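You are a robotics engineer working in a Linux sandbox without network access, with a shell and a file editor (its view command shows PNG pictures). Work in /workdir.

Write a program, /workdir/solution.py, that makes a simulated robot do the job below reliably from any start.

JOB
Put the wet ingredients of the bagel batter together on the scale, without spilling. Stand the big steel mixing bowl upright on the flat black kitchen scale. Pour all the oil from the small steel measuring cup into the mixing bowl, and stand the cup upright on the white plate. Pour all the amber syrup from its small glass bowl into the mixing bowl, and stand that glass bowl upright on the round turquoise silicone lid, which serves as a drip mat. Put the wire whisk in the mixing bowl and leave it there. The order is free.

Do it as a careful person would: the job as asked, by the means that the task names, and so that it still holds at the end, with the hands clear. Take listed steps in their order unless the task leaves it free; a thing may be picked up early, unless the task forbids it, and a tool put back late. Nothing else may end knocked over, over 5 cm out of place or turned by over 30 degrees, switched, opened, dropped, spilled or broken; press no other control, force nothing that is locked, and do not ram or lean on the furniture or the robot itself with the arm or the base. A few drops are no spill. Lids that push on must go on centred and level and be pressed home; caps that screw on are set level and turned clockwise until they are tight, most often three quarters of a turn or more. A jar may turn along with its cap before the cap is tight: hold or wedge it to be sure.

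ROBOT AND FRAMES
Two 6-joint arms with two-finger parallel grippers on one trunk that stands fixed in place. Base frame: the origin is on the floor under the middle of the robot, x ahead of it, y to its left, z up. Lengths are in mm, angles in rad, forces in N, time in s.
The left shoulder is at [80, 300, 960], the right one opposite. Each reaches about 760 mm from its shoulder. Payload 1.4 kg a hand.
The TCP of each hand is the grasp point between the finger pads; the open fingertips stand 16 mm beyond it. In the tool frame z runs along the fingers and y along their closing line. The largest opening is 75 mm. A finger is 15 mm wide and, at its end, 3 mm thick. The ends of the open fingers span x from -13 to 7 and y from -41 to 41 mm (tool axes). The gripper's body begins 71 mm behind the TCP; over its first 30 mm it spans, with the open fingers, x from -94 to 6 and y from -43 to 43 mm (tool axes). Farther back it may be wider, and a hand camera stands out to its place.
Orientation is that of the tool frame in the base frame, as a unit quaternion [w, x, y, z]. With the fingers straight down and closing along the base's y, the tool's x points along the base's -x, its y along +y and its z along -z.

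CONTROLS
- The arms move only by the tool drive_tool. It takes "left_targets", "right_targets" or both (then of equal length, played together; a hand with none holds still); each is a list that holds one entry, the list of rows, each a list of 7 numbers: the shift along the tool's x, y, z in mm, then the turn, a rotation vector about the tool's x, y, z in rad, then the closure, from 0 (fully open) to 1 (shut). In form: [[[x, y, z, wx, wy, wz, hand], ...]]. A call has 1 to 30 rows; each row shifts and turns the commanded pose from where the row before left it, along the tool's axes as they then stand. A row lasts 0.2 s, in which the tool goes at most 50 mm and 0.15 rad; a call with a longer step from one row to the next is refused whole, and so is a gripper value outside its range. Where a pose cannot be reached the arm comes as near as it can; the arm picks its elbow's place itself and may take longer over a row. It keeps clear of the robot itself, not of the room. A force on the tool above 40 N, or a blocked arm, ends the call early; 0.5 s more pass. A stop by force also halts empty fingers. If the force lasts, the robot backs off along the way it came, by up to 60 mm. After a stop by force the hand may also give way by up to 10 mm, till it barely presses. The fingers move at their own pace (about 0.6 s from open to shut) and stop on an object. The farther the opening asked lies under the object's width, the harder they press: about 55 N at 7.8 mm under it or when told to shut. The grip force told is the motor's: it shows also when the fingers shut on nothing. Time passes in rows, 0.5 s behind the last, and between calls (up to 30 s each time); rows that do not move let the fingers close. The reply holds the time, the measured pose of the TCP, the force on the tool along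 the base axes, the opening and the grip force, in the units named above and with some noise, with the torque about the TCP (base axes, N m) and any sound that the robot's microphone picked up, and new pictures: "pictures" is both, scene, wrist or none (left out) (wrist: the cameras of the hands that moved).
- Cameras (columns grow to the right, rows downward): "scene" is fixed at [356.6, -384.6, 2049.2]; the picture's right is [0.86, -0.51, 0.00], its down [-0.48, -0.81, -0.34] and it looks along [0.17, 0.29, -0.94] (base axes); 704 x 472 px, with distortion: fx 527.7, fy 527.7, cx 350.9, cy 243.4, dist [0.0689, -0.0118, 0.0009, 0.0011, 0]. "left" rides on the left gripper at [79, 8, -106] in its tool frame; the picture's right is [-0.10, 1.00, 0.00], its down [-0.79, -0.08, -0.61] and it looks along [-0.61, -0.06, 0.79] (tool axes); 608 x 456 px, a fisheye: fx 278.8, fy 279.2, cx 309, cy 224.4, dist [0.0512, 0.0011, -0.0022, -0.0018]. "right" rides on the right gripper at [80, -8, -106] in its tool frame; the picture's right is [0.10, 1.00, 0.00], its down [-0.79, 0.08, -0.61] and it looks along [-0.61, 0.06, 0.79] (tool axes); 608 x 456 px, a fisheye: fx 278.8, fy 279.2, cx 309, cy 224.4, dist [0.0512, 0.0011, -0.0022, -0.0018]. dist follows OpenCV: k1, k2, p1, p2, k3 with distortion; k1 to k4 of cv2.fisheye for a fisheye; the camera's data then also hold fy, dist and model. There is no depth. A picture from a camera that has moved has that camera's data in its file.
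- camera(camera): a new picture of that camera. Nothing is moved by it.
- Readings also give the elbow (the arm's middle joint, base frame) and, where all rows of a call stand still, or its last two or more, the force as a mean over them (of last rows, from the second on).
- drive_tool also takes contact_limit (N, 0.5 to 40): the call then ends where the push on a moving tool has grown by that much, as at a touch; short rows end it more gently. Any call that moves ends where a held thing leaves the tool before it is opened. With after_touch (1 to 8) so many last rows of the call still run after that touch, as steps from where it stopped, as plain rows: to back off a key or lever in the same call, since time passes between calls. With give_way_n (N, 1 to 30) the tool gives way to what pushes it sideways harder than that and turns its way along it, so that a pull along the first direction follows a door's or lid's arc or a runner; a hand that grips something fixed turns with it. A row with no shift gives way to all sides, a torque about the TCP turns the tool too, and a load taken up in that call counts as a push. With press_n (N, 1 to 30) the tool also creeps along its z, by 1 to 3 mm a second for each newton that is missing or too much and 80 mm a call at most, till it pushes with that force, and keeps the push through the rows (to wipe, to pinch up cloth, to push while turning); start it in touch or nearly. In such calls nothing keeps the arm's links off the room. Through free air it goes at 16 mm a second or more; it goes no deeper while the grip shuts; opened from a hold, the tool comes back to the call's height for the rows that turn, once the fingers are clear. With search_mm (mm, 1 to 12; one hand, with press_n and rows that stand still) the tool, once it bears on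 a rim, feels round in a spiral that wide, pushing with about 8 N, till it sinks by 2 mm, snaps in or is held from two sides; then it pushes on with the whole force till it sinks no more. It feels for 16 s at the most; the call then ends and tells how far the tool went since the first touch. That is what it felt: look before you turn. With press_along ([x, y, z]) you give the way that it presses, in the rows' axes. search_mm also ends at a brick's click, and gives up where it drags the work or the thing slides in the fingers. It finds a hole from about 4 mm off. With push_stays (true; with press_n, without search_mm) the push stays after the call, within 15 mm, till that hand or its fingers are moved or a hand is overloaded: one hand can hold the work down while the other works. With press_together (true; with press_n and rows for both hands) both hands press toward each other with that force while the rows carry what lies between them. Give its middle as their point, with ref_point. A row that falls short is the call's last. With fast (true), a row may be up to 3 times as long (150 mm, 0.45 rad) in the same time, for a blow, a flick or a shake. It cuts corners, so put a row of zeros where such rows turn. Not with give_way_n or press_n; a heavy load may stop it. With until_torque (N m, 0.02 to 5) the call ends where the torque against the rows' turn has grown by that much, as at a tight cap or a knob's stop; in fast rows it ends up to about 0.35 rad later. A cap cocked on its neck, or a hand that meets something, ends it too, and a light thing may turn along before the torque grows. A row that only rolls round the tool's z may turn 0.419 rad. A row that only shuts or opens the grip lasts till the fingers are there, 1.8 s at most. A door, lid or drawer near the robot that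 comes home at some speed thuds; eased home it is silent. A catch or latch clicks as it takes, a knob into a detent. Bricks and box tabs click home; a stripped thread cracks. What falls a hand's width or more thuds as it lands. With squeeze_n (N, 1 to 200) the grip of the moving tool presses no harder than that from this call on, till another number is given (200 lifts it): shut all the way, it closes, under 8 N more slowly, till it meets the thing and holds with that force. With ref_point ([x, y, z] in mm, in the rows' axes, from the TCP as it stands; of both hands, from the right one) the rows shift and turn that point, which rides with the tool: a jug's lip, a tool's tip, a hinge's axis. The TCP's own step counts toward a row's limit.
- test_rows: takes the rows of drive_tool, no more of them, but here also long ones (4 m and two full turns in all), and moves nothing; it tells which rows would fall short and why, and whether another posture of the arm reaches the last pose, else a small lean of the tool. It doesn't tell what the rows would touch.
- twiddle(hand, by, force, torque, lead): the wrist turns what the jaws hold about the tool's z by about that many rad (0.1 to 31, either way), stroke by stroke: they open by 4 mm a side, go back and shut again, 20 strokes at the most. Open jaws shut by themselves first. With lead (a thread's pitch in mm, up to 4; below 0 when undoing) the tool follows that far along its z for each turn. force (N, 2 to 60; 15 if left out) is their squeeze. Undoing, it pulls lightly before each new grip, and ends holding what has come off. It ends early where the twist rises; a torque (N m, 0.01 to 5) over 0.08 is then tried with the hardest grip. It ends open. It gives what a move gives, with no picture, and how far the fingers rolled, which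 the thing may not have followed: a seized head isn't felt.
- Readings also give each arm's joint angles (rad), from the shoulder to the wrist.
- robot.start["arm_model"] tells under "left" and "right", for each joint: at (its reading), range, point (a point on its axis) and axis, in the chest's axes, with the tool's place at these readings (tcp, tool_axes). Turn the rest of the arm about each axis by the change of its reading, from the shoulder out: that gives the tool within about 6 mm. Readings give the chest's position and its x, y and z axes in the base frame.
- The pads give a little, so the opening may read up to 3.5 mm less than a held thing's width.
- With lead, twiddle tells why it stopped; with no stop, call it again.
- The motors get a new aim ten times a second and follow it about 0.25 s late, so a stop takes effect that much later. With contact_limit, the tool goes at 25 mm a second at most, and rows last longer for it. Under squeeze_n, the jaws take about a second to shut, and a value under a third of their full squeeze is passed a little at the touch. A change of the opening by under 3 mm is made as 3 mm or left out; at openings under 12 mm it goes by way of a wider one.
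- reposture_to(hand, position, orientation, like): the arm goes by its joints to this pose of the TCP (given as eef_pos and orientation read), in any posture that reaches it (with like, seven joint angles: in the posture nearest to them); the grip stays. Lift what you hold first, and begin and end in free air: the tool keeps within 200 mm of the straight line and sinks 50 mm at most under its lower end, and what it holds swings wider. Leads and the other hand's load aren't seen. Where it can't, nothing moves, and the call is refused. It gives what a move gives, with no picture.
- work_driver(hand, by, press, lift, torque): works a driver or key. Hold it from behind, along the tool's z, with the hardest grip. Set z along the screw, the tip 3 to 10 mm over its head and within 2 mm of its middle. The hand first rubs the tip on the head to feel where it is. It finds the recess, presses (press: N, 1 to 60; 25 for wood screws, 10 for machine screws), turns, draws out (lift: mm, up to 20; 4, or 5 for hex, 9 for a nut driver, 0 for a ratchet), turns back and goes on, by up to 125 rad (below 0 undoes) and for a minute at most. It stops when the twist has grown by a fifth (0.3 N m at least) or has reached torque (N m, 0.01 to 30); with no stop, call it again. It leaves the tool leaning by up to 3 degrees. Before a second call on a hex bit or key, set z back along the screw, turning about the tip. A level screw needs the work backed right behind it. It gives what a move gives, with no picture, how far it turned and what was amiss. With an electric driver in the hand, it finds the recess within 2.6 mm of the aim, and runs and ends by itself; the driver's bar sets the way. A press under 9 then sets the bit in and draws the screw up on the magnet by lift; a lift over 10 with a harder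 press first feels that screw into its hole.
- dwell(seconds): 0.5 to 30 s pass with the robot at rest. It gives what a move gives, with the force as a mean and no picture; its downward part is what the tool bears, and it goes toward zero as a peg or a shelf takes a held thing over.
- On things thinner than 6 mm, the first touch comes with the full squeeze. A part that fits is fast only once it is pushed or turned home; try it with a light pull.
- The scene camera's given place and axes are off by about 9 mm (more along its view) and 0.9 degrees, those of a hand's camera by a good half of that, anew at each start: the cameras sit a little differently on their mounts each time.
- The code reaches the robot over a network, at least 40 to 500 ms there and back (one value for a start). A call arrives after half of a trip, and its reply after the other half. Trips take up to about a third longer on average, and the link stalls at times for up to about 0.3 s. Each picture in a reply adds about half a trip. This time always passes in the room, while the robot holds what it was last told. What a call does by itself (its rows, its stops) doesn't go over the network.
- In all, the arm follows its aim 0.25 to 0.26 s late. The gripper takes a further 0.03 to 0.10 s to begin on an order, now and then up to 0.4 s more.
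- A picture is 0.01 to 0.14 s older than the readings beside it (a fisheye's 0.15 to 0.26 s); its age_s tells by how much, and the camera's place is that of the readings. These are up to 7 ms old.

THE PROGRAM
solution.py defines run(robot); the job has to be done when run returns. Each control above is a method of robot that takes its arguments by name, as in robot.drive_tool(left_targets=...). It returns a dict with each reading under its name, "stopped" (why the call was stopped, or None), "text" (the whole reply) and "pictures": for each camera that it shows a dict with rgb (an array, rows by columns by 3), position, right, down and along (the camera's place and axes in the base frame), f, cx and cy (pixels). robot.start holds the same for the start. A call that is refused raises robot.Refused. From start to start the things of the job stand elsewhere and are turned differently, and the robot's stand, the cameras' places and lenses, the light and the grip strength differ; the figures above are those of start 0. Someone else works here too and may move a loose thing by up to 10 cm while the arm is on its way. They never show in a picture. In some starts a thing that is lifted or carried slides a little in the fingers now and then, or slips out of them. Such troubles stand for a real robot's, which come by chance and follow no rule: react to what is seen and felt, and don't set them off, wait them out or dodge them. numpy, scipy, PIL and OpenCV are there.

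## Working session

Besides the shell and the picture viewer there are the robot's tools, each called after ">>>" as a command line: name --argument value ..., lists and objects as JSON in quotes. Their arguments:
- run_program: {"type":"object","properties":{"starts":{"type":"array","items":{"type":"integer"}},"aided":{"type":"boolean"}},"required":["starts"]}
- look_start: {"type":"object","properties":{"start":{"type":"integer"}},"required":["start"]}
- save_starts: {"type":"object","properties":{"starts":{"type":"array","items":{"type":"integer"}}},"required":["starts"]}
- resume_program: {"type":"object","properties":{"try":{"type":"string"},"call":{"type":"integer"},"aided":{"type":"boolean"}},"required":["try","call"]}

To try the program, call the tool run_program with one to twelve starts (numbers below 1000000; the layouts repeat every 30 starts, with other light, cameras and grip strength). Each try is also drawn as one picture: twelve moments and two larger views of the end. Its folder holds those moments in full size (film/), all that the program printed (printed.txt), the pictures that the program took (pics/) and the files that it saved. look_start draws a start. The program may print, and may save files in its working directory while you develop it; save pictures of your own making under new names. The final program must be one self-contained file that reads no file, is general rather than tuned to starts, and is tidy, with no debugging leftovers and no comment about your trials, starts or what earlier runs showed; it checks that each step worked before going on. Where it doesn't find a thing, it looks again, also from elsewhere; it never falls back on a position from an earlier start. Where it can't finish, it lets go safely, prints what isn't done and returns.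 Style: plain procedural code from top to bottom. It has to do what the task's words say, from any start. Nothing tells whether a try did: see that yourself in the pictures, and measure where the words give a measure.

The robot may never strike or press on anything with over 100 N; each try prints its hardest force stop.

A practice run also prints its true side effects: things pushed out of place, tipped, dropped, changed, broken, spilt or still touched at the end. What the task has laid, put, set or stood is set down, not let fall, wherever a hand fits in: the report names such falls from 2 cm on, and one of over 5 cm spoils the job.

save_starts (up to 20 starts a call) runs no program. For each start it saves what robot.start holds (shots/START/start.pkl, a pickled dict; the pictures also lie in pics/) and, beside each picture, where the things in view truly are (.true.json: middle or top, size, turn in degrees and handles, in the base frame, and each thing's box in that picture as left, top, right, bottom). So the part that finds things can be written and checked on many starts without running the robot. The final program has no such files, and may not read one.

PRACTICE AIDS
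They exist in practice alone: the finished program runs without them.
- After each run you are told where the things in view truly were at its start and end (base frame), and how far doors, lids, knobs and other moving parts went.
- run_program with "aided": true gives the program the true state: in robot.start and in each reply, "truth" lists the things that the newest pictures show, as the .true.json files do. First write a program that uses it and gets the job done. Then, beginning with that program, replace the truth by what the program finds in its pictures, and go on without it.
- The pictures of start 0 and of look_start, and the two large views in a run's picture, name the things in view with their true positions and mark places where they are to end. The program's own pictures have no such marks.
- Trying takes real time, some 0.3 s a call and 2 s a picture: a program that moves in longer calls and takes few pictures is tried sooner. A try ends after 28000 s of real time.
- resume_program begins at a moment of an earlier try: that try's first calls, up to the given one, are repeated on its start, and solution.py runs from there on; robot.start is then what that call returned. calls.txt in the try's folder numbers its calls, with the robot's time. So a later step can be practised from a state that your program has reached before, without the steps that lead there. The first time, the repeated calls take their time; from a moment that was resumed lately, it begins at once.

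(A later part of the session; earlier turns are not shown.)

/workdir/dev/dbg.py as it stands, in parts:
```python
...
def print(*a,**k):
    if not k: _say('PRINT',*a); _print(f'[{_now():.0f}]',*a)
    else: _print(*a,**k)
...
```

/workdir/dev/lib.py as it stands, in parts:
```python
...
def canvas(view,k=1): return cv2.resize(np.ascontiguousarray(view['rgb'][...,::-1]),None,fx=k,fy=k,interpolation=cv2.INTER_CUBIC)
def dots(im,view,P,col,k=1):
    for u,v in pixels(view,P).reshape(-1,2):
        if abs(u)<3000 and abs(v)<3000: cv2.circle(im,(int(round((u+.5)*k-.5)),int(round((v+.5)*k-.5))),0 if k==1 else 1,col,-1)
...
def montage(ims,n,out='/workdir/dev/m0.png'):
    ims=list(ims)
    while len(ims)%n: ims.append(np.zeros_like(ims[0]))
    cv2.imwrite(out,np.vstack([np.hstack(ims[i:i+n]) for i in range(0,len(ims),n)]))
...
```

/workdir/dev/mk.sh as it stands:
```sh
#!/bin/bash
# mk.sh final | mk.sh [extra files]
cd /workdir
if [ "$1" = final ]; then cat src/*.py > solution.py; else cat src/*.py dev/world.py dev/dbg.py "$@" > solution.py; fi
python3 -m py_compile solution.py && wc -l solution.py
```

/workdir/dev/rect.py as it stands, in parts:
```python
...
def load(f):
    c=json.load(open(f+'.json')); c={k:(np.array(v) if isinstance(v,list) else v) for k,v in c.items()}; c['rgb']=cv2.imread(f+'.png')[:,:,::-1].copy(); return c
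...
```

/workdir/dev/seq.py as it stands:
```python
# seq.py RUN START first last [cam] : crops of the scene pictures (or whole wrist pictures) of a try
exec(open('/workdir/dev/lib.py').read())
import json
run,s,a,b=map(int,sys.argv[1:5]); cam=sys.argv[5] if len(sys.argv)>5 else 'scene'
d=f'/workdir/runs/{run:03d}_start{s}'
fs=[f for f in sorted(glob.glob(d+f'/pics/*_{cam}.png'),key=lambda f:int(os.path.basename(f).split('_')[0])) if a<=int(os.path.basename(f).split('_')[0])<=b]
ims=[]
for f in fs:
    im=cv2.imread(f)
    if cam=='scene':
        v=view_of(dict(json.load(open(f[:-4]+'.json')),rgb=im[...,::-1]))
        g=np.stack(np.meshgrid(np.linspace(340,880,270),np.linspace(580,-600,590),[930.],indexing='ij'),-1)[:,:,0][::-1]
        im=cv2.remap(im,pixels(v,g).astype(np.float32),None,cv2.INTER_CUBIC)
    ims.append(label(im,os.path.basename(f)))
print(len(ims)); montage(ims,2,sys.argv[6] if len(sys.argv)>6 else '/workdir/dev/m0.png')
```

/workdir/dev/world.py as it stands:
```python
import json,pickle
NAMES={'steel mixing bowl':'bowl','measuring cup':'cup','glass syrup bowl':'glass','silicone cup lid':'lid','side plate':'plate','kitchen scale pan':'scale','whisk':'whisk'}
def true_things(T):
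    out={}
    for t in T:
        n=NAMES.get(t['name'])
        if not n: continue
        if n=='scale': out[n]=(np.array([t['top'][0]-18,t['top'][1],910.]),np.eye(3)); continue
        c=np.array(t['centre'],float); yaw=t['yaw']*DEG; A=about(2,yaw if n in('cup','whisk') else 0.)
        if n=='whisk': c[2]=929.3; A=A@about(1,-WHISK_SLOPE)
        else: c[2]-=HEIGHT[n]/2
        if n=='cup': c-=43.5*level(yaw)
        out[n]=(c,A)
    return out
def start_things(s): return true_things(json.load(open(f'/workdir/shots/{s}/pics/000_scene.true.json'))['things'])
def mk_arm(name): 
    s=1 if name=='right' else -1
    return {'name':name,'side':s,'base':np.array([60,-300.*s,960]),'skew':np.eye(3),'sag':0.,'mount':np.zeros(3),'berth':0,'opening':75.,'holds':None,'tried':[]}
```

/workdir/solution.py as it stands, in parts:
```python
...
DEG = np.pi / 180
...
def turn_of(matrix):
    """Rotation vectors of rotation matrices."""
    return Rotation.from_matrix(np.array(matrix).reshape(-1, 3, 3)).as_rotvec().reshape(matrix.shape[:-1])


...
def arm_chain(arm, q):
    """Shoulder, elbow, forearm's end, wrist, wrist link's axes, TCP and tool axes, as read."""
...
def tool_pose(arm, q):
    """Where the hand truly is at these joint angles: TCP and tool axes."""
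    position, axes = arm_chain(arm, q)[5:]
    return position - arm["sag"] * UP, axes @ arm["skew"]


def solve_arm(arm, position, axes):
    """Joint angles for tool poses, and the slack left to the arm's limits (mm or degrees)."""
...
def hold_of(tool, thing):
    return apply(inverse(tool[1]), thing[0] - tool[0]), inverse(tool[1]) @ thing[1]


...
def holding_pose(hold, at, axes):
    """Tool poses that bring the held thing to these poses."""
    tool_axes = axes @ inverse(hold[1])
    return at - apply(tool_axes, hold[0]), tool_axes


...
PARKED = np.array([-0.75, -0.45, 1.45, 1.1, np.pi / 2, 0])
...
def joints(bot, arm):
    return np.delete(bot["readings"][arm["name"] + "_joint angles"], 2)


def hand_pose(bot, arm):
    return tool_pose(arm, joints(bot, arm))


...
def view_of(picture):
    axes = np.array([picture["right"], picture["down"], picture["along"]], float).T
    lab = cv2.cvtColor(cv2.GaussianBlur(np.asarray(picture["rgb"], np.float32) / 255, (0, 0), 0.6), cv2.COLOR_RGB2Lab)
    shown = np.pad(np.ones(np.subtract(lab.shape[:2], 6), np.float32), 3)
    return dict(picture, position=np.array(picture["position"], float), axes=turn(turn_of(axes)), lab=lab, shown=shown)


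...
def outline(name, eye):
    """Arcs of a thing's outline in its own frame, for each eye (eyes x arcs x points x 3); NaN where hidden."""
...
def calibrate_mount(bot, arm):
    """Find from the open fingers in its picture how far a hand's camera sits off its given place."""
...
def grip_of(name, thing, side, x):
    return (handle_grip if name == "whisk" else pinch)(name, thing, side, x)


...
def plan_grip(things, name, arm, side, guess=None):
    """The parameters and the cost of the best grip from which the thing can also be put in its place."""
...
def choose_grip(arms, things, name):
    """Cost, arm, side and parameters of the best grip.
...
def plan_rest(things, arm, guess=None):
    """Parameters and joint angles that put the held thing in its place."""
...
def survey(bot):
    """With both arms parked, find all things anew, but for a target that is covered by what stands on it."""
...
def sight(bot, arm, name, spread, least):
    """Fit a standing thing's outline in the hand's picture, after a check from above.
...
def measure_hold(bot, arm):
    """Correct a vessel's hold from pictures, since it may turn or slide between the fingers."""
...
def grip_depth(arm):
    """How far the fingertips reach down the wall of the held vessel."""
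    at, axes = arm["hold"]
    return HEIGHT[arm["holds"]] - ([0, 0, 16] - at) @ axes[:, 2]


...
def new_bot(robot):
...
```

>>> resume_program --try "073_start374" --call 45 --aided true

```text
start 374: the program ran to its end; ended at 110 s after 0 calls; force stops 0; side effects: mixing bowl is still touched; picture: runs/079_start374/film.png
truly, at the start (base frame, mm): steel mixing bowl middle [510.0, -320.0, 972.0], turned -90.0 degrees; kitchen scale pan top [628.0, -60.0, 928.0], turned -90.0 degrees; measuring cup middle [732.0, 160.0, 936.0], turned 0.0 degrees; side plate middle [477.0, 322.0, 920.0], turned 76.0 degrees; glass syrup bowl middle [723.0, -257.0, 935.0], turned -20.0 degrees; silicone cup lid middle [708.0, -388.0, 920.0], turned -1.0 degrees; whisk middle [440.0, -50.0, 937.0], turned 90.0 degrees; baking unit top drawer middle [609.0, 250.0, 723.0], slid to 0.0 (shut 0.0, open 380.0)
truly, at the end (base frame, mm): steel mixing bowl middle [628.0, -96.0, 996.0], turned -30.0 degrees; kitchen scale pan top [628.0, -60.0, 928.0], turned -90.0 degrees; measuring cup middle [732.0, 160.0, 936.0], turned 0.0 degrees; side plate middle [477.0, 322.0, 920.0], turned 76.0 degrees; glass syrup bowl middle [723.0, -257.0, 935.0], turned -20.0 degrees; silicone cup lid middle [708.0, -388.0, 920.0], turned -1.0 degrees; whisk middle [440.0, -50.0, 937.0], turned 90.0 degrees; kitchen scale middle [610.0, -60.0, 919.0], turned -90.0 degrees; pastry brush middle [879.0, 46.0, 914.0], turned 82.0 degrees; lid middle [910.0, -100.0, 1029.0], turned -90.0 degrees; coconut oil jar middle [910.0, -100.0, 971.0], turned -90.0 degrees; lid middle [910.0, -215.0, 1004.0], turned -90.0 degrees; baking unit top drawer middle [609.0, 250.0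, 723.0], slid to 0.0 (shut 0.0, open 380.0); seed mix jar middle [910.0, -215.0, 959.0], turned -90.0 degrees; glass onion flake bowl middle [940.0, 200.0, 929.0], turned -90.0 degrees
truly, parts that move: baking unit top drawer slides from 0 (shut) to 380 (open) mm: 0 at the start, 0 to 0 on the way, 0 at the end
time: 109.6
left_eef_pos: [253.0, 479.7, 1220.9]
left_orientation: [0.462, -0.317, 0.808, 0.183]
left_wrist_force: [-0.8, -0.3, 0.8]
left_ft_torque: [0.01, 0.03, 0.03]
left_grip_width: 75.0
left_gripper_force: 0.1
left_joint angles: [-0.747, -0.45, 0.0, 1.45, 1.101, 1.574, -0.002]
left_elbow: [-10.0, 235.0, 1197.8]
right_eef_pos: [580.2, 13.3, 1058.7]
right_orientation: [0.456, -0.275, 0.846, 0.024]
right_wrist_force: [-5.7, -3.4, -2.8]
right_ft_torque: [-0.17, -0.2, -0.12]
right_grip_width: 6.2
right_gripper_force: 56.9
right_joint angles: [0.602, 0.775, 0.0, 0.691, 0.74, 1.761, -0.124]
right_elbow: [228.0, -184.1, 1149.0]
chest position: [-0.1, -0.0, 959.9]
chest axes: [[1.0, 0.0, 0.0001], [0.0, 1.0, 0.0], [-0.0001, 0.0, 1.0]]
None
q [ 34.5  44.4  39.6  42.4 100.9  -7.1]
```

```bash
cd /workdir && dev/mk.sh final && python3 dev/seq.py 73 374 20 90 right && cat dev/lib.py
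```

```text
1454 solution.py
5
import glob,sys,os,time
for f in sorted(glob.glob('/workdir/src/*.py')): exec(compile(open(f).read(),f,'exec'))
exec(open('/workdir/dev/world.py').read())
np.set_printoptions(precision=1,suppress=True,linewidth=170)
def logs(run,s="*"): return pickle.load(open(glob.glob(f"/workdir/runs/{run:03d}_start{s}/log.pkl")[0],"rb"))
def unpack(v):
    w=view_of(v); return dict(v,lab=w['lab'],shown=np.unpackbits(v['shown'])[:w['shown'].size].reshape(w['shown'].shape).astype(np.float32))
def start(s): return pickle.load(open(f'/workdir/shots/{s}/start.pkl','rb'))
def canvas(view,k=1): return cv2.resize(np.ascontiguousarray(view['rgb'][...,::-1]),None,fx=k,fy=k,interpolation=cv2.INTER_CUBIC)
def dots(im,view,P,col,k=1):
    for u,v in pixels(view,P).reshape(-1,2):
        if abs(u)<3000 and abs(v)<3000: cv2.circle(im,(int(round((u+.5)*k-.5)),int(round((v+.5)*k-.5))),0 if k==1 else 1,col,-1)
def ring(at,r,z,n=90): return at+UP*z+r*level(np.linspace(0,2*np.pi,n,endpoint=False))
def montage(ims,n,out='/workdir/dev/m0.png'):
    ims=list(ims)
    while len(ims)%n: ims.append(np.zeros_like(ims[0]))
    cv2.imwrite(out,np.vstack([np.hstack(ims[i:i+n]) for i in range(0,len(ims),n)]))
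def label(im,t): im=np.ascontiguousarray(im); cv2.putText(im,t,(4,14),0,0.5,(0,0,255),1); return im
```

View /workdir/dev/m0.png

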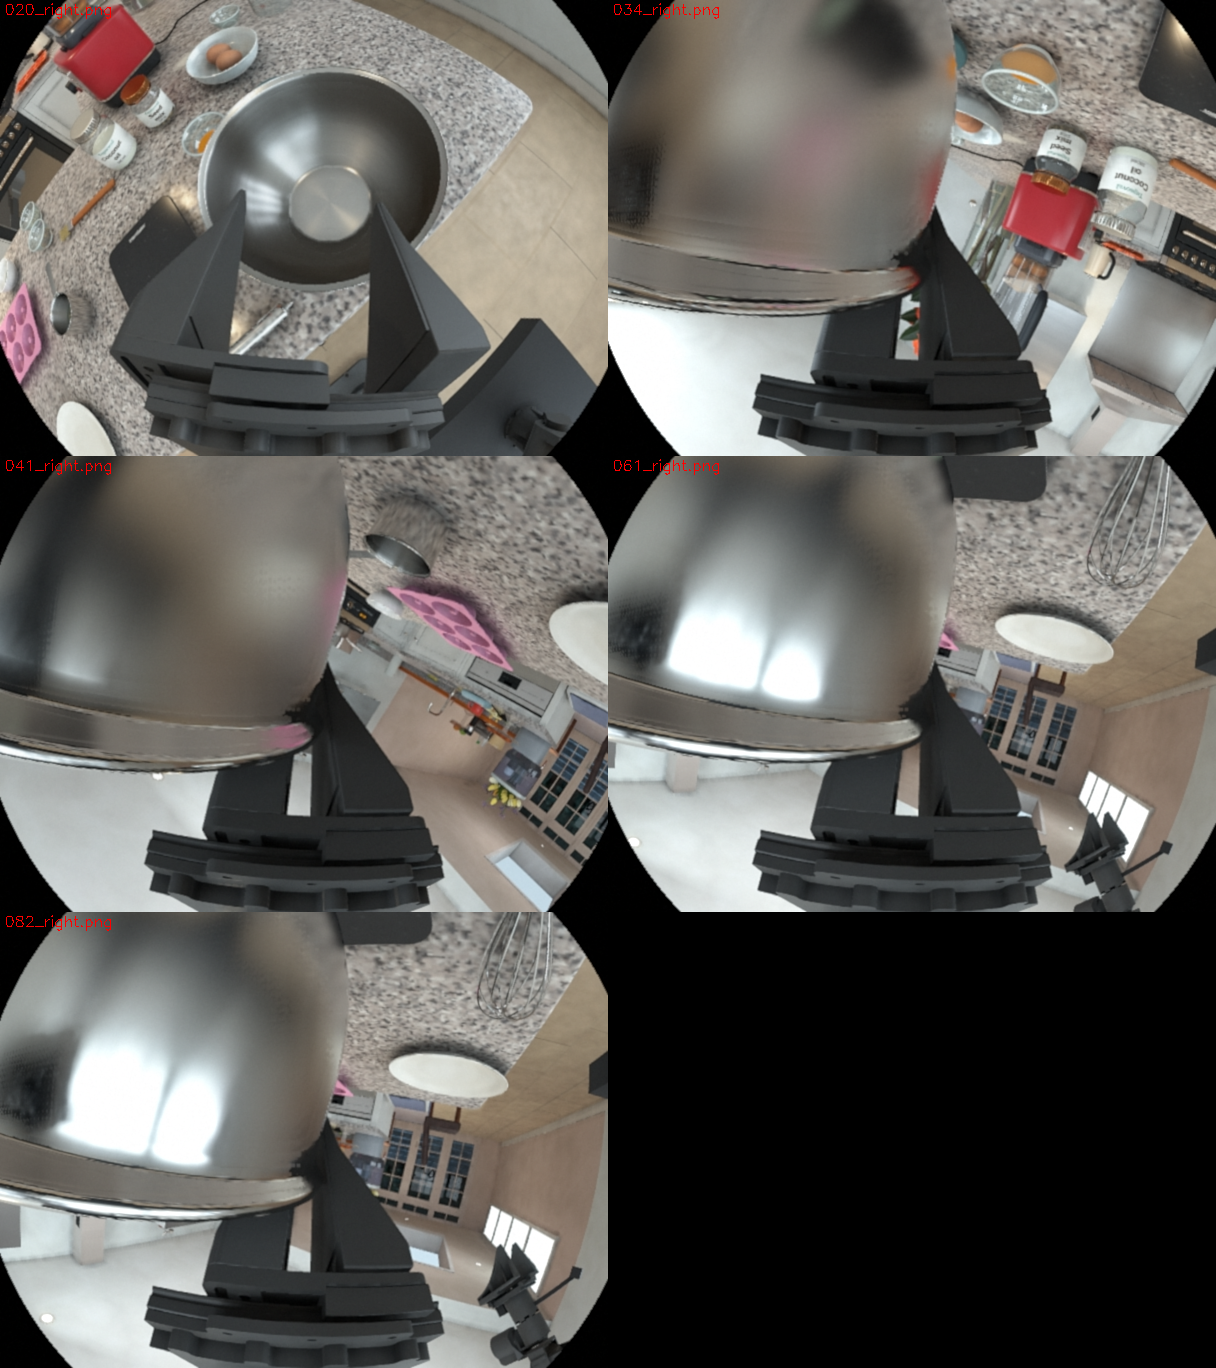

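```bash
cd /workdir && cat > dev/t94.py <<'EOF'
exec(open('/workdir/dev/lib.py').read())
d='/workdir/runs/073_start374/pics/'
def pic(n): return dict(json.load(open(d+n+'.json')),rgb=cv2.imread(d+n+'.png')[...,::-1])
S=start(374)
class R:
    start=S
    def camera(s,camera): return {'pictures':{'scene':pic(s.scene.pop(0))}}
    def drive_tool(s,**k):
        o=dict(bot['readings'],stopped=None); o['pictures']={'right':pic(s.hand)}; return o
r=R(); bot=new_bot(r); bot['readings']=dict(S); L,arm=bot['arms']
v=view_of(pic('000_right')); cam=hold_of(arm_chain(arm,joints(bot,arm))[5:],(v['position'],v['axes']))
def at(n,w):
    v=view_of(pic(n)); q=solve_arm(mk_arm('right'),*holding_pose(cam,v['position'],v['axes']))[0]
    bot['readings']['right_joint angles']=np.insert(q,2,0); bot['readings']['right_grip_width']=w; arm['aim']=q; r.hand=n; print(n,(q/DEG).round(1),hand_pose(bot,arm)[0])
bot['readings']['left_joint angles']=np.insert(PARKED,2,0)
_f=follow; follow=lambda *a,**k:None
at('010_right',75); calibrate_mount(bot,arm); print('mount',arm['mount'])
r.scene=['013_scene']; survey(bot); things=bot['things']; print({k:p[0] for k,p in things.items()})
_,_,side,x=choose_grip(bot['arms'],things,'bowl')
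at('020_right',62); r.scene=['019_scene']; sight(bot,arm,'bowl',(16,16,6,3,3,0),0.36); print('skew',turn_of(arm['skew'])/DEG,arm['sag'],things['bowl'][0])
x=plan_grip(things,'bowl',arm,side)[0]; print('x',x[:5]/DEG); pose,hold,_=grip_of('bowl',things['bowl'],side,x)
arm['holds'],arm['hold']='bowl',hold; arm['taken from']=things.pop('bowl')
_fp=fit_pose
def fit_pose(view,name,guess,spread,pivot=None):
    o=_fp(view,name,guess,spread,pivot); print('   fit',view['model'][:4],'centre',guess[0]+62*guess[1][:,2],'up',guess[1][:,2]*57.3,'->',o[0][0]+62*o[0][1][:,2],o[0][1][:,2]*57.3,round(o[1],2))
    im=canvas(view); a,A=o[0]; dots(im,view,outline(name,(A.T@(view['position']-a))[None])@A.T+a,(0,255,0)); ims.append(cv2.resize(im,(608,456)) if view['model']=='fisheye' else cv2.resize(im[40:268,200:504],(608,456)))
    return o
ims=[]
for h,s in (('034_right','035_scene'),('041_right','042_scene'),('061_right','062_scene'),('082_right','083_scene')):
    at(h,12); r.scene=[s]; measure_hold(bot,arm); print('  hold',arm['hold'][0],turn_of(arm['hold'][1]@hold[1].T)/DEG,grip_depth(arm))
    y,q=plan_rest(things,arm); print('  rest',(q/DEG).round(),tool_pose(arm,q)[0],'y',y[1:]*[60,60,17,17])
montage(ims,2)
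EOF
python3 dev/t94.py
cat src/*.py > solution.py && cat >> solution.py <<'EOF'


def run(robot):
    o=robot.camera(camera='scene')
    print(robot.start['right_eef_pos'],robot.start['right_grip_width'],robot.start['right_ft_torque'],[t for t in o['truth'] if 'mixing' in t['name']])
EOF
```

```text
010_right [-42.4 -25.4  83.   63.3  90.4  -0.2] [ 254.8 -480.  1217.2]
mount [-5.4  1.7  9.9]
{'bowl': array([ 515.4, -335.7,  910. ]), 'scale': array([619.8, -77.1, 910. ]), 'plate': array([488.1, 305.8, 910. ]), 'lid': array([ 719.1, -412.5,  910. ]), 'glass': array([ 732.7, -280. ,  910. ]), 'cup': array([698.5, 143.9, 910. ]), 'whisk': array([451.1, -67.1, 929.3])}
020_right [  31.    -8.1   98.6   57.5  137.6 -107.2] [ 413.3 -263.8 1152.5]
skew [-1.1  1.9 -2.5] 2.6076338556515566 [ 505.5 -324.2  910. ]
x [-46.9  32.9   0.1  -0.1  -0.2]
034_right [ 21.7  36.2  41.   63.  141.4  27.8] [ 563.8 -225.4 1109.5]
   fit fish centre [ 502.7 -318.6 1050.8] up [-3.8 -4.6 57. ] -> [ 500.1 -319.3 1046.9] [-6.  -5.  56.8] 0.28
   fit radi centre [ 500.1 -319.3 1046.9] up [-6.  -5.  56.8] -> [ 490.4 -330.6 1044.9] [-6.  -5.  56.8] 0.68
  hold [132.3 -83.2  76.9] [-0.3 -1.6  1.5] 24.133443689790425
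  rest [ 39.  30.  72.  18.  99. -19.] [ 543.2   40.  1037.3] y [0. 0. 0. 0.]
041_right [ 44.2  36.3  55.5  22.  117.8 -10.2] [ 552.5   60.5 1094.7]
   fit fish centre [ 612.   -60.9 1046.3] up [-7.8 -4.1 56.6] -> [ 609.7  -58.5 1046.2] [-7.1 -7.1 56.4] 0.22
   fit radi centre [ 609.7  -58.5 1046.2] up [-7.1 -7.1 56.4] -> [ 608.1  -52.4 1046.7] [-7.1 -7.1 56.4] 0.59
  hold [127.1 -71.7  75.2] [-1.7 -2.4  4.2] 31.346679878557453
  rest [ 39.  31.  73.  16. 100. -22.] [ 548.2   34.9 1030.1] y [0. 0. 0. 0.]
061_right [ 26.7  24.9  65.3  38.1  69.6 -31.7] [ 526.3  -25.2 1079.9]
   fit fish centre [ 624.2  -93.4 1017.4] up [11.  -2.  56.2] -> [ 626.9  -92.9 1026.3] [ 8.  -2.4 56.7] 0.21
   fit radi centre [ 626.9  -92.9 1026.3] up [ 8.  -2.4 56.7] -> [ 613.3  -77.2 1028.8] [ 8.  -2.4 56.7] 0.67
  hold [108.8 -60.8  75.4] [ 0.4 -4.1  2.5] 35.81169655583891
  rest [ 36.  31.  72.  19.  96. -22.] [ 556.8   14.8 1026.2] y [0. 0. 0. 0.]
082_right [ 24.2  28.2  58.   43.5  64.7 -29.2] [ 531.8  -31.5 1087.6]
   fit fish centre [ 614.5  -80.4 1027.1] up [12.2 -5.7 55.7] -> [ 622.3  -84.7 1026.4] [ 8.8 -0.9 56.6] 0.26
   fit radi centre [ 622.3  -84.7 1026.4] up [ 8.8 -0.9 56.6] -> [ 615.5  -87.9 1027.4] [ 8.8 -0.9 56.6] 0.7
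  hold [116.4 -70.4  69.4] [ 2.6 -1.6 -2.4] 25.944311108711602
  rest [ 34.  31.  70.  19.  92. -17.] [ 559.7   18.1 1035.8] y [0. 0. 0. 0.]
```

>>> resume_program --try "073_start374" --call 27 --aided true

```text
start 374: the program ran to its end; ended at 79 s after 1 calls; force stops 0; side effects: mixing bowl is still touched; picture: runs/080_start374/film.png
truly, at the start (base frame, mm): steel mixing bowl middle [510.0, -320.0, 972.0], turned -90.0 degrees; kitchen scale pan top [628.0, -60.0, 928.0], turned -90.0 degrees; measuring cup middle [732.0, 160.0, 936.0], turned 0.0 degrees; side plate middle [477.0, 322.0, 920.0], turned 76.0 degrees; glass syrup bowl middle [723.0, -257.0, 935.0], turned -20.0 degrees; silicone cup lid middle [708.0, -388.0, 920.0], turned -1.0 degrees; whisk middle [440.0, -50.0, 937.0], turned 90.0 degrees; baking unit top drawer middle [609.0, 250.0, 723.0], slid to 0.0 (shut 0.0, open 380.0)
truly, at the end (base frame, mm): steel mixing bowl middle [497.0, -321.0, 1050.0], turned -91.0 degrees; kitchen scale pan top [628.0, -60.0, 928.0], turned -90.0 degrees; measuring cup middle [732.0, 160.0, 936.0], turned 0.0 degrees; side plate middle [477.0, 322.0, 920.0], turned 76.0 degrees; glass syrup bowl middle [723.0, -257.0, 935.0], turned -20.0 degrees; silicone cup lid middle [708.0, -388.0, 920.0], turned -1.0 degrees; whisk middle [440.0, -50.0, 937.0], turned 90.0 degrees; kitchen scale tare button middle [524.0, -115.0, 929.0], slid to -0.0 (shut 0.0, open 2.0); kitchen scale middle [610.0, -60.0, 919.0], turned -90.0 degrees; lid middle [910.0, -215.0, 1004.0], turned -90.0 degrees; lid middle [910.0, -100.0, 1029.0], turned -90.0 degrees; seed mix jar middle [910.0, -215.0, 959.0], turned -90.0 degrees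; egg middle [870.0, -392.0, 936.0], turned 167.0 degrees; coconut oil jar middle [910.0, -100.0, 971.0], turned -90.0 degrees; egg bowl middle [885.0, -390.0, 935.0], turned -90.0 degrees; bowl cupboard drawer middle [609.0, -375.0, 734.0], slid to 0.0 (shut 0.0, open 380.0)
truly, parts that move: baking unit top drawer slides from 0 (shut) to 380 (open) mm: 0 at the start, 0 to 0 on the way, 0 at the end; kitchen scale tare button slides from 0 (shut) to 2 (open) mm: -0 at the start, -0 to -0 on the way, -0 at the end; bowl cupboard drawer slides from 0 (shut) to 380 (open) mm: 0 at the start, 0 to 0 on the way, 0 at the end
[562.9, -225.3, 1112.1] 6.1 [0.33, -0.29, -0.02] [{'name': 'steel mixing bowl', 'centre': [497.0, -321.0, 1050.0], 'size': [260.0, 256.0, 125.0], 'yaw': -91.0, 'tilt': 5, 'foot_top_z': [972.0, 1127.0]}]
```

>>> resume_program --try "073_start374" --call 33 --aided true

```text
start 374: the program ran to its end; ended at 91 s after 1 calls; force stops 0; side effects: mixing bowl is still touched; picture: runs/081_start374/film.png
truly, at the start (base frame, mm): steel mixing bowl middle [510.0, -320.0, 972.0], turned -90.0 degrees; kitchen scale pan top [628.0, -60.0, 928.0], turned -90.0 degrees; measuring cup middle [732.0, 160.0, 936.0], turned 0.0 degrees; side plate middle [477.0, 322.0, 920.0], turned 76.0 degrees; glass syrup bowl middle [723.0, -257.0, 935.0], turned -20.0 degrees; silicone cup lid middle [708.0, -388.0, 920.0], turned -1.0 degrees; whisk middle [440.0, -50.0, 937.0], turned 90.0 degrees; baking unit top drawer middle [609.0, 250.0, 723.0], slid to 0.0 (shut 0.0, open 380.0)
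truly, at the end (base frame, mm): steel mixing bowl middle [607.0, -51.0, 1043.0], turned -33.0 degrees; measuring cup middle [732.0, 160.0, 936.0], turned 0.0 degrees; side plate middle [477.0, 322.0, 920.0], turned 76.0 degrees; glass syrup bowl middle [723.0, -257.0, 935.0], turned -20.0 degrees; silicone cup lid middle [708.0, -388.0, 920.0], turned -1.0 degrees; whisk middle [440.0, -50.0, 937.0], turned 90.0 degrees; kitchen scale middle [610.0, -60.0, 919.0], turned -90.0 degrees; pastry brush middle [879.0, 46.0, 914.0], turned 82.0 degrees; lid middle [910.0, -100.0, 1029.0], turned -90.0 degrees; coconut oil jar middle [910.0, -100.0, 971.0], turned -90.0 degrees; baking unit top drawer middle [609.0, 250.0, 723.0], slid to 0.0 (shut 0.0, open 380.0); glass onion flake bowl middle [940.0, 200.0, 929.0], turned -90.0 degrees
truly, parts that move: baking unit top drawer slides from 0 (shut) to 380 (open) mm: 0 at the start, 0 to 0 on the way, 0 at the end; kitchen scale tare button slides from 0 (shut) to 2 (open) mm: -0 at the start, -0 to -0 on the way, -0 at the end
[552.6, 60.4, 1097.1] 6.1 [0.4, 0.26, 0.07] [{'name': 'steel mixing bowl', 'centre': [607.0, -51.0, 1043.0], 'size': [260.0, 256.0, 125.0], 'yaw': -33.0, 'tilt': 7, 'foot_top_z': [959.0, 1127.0]}]
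```

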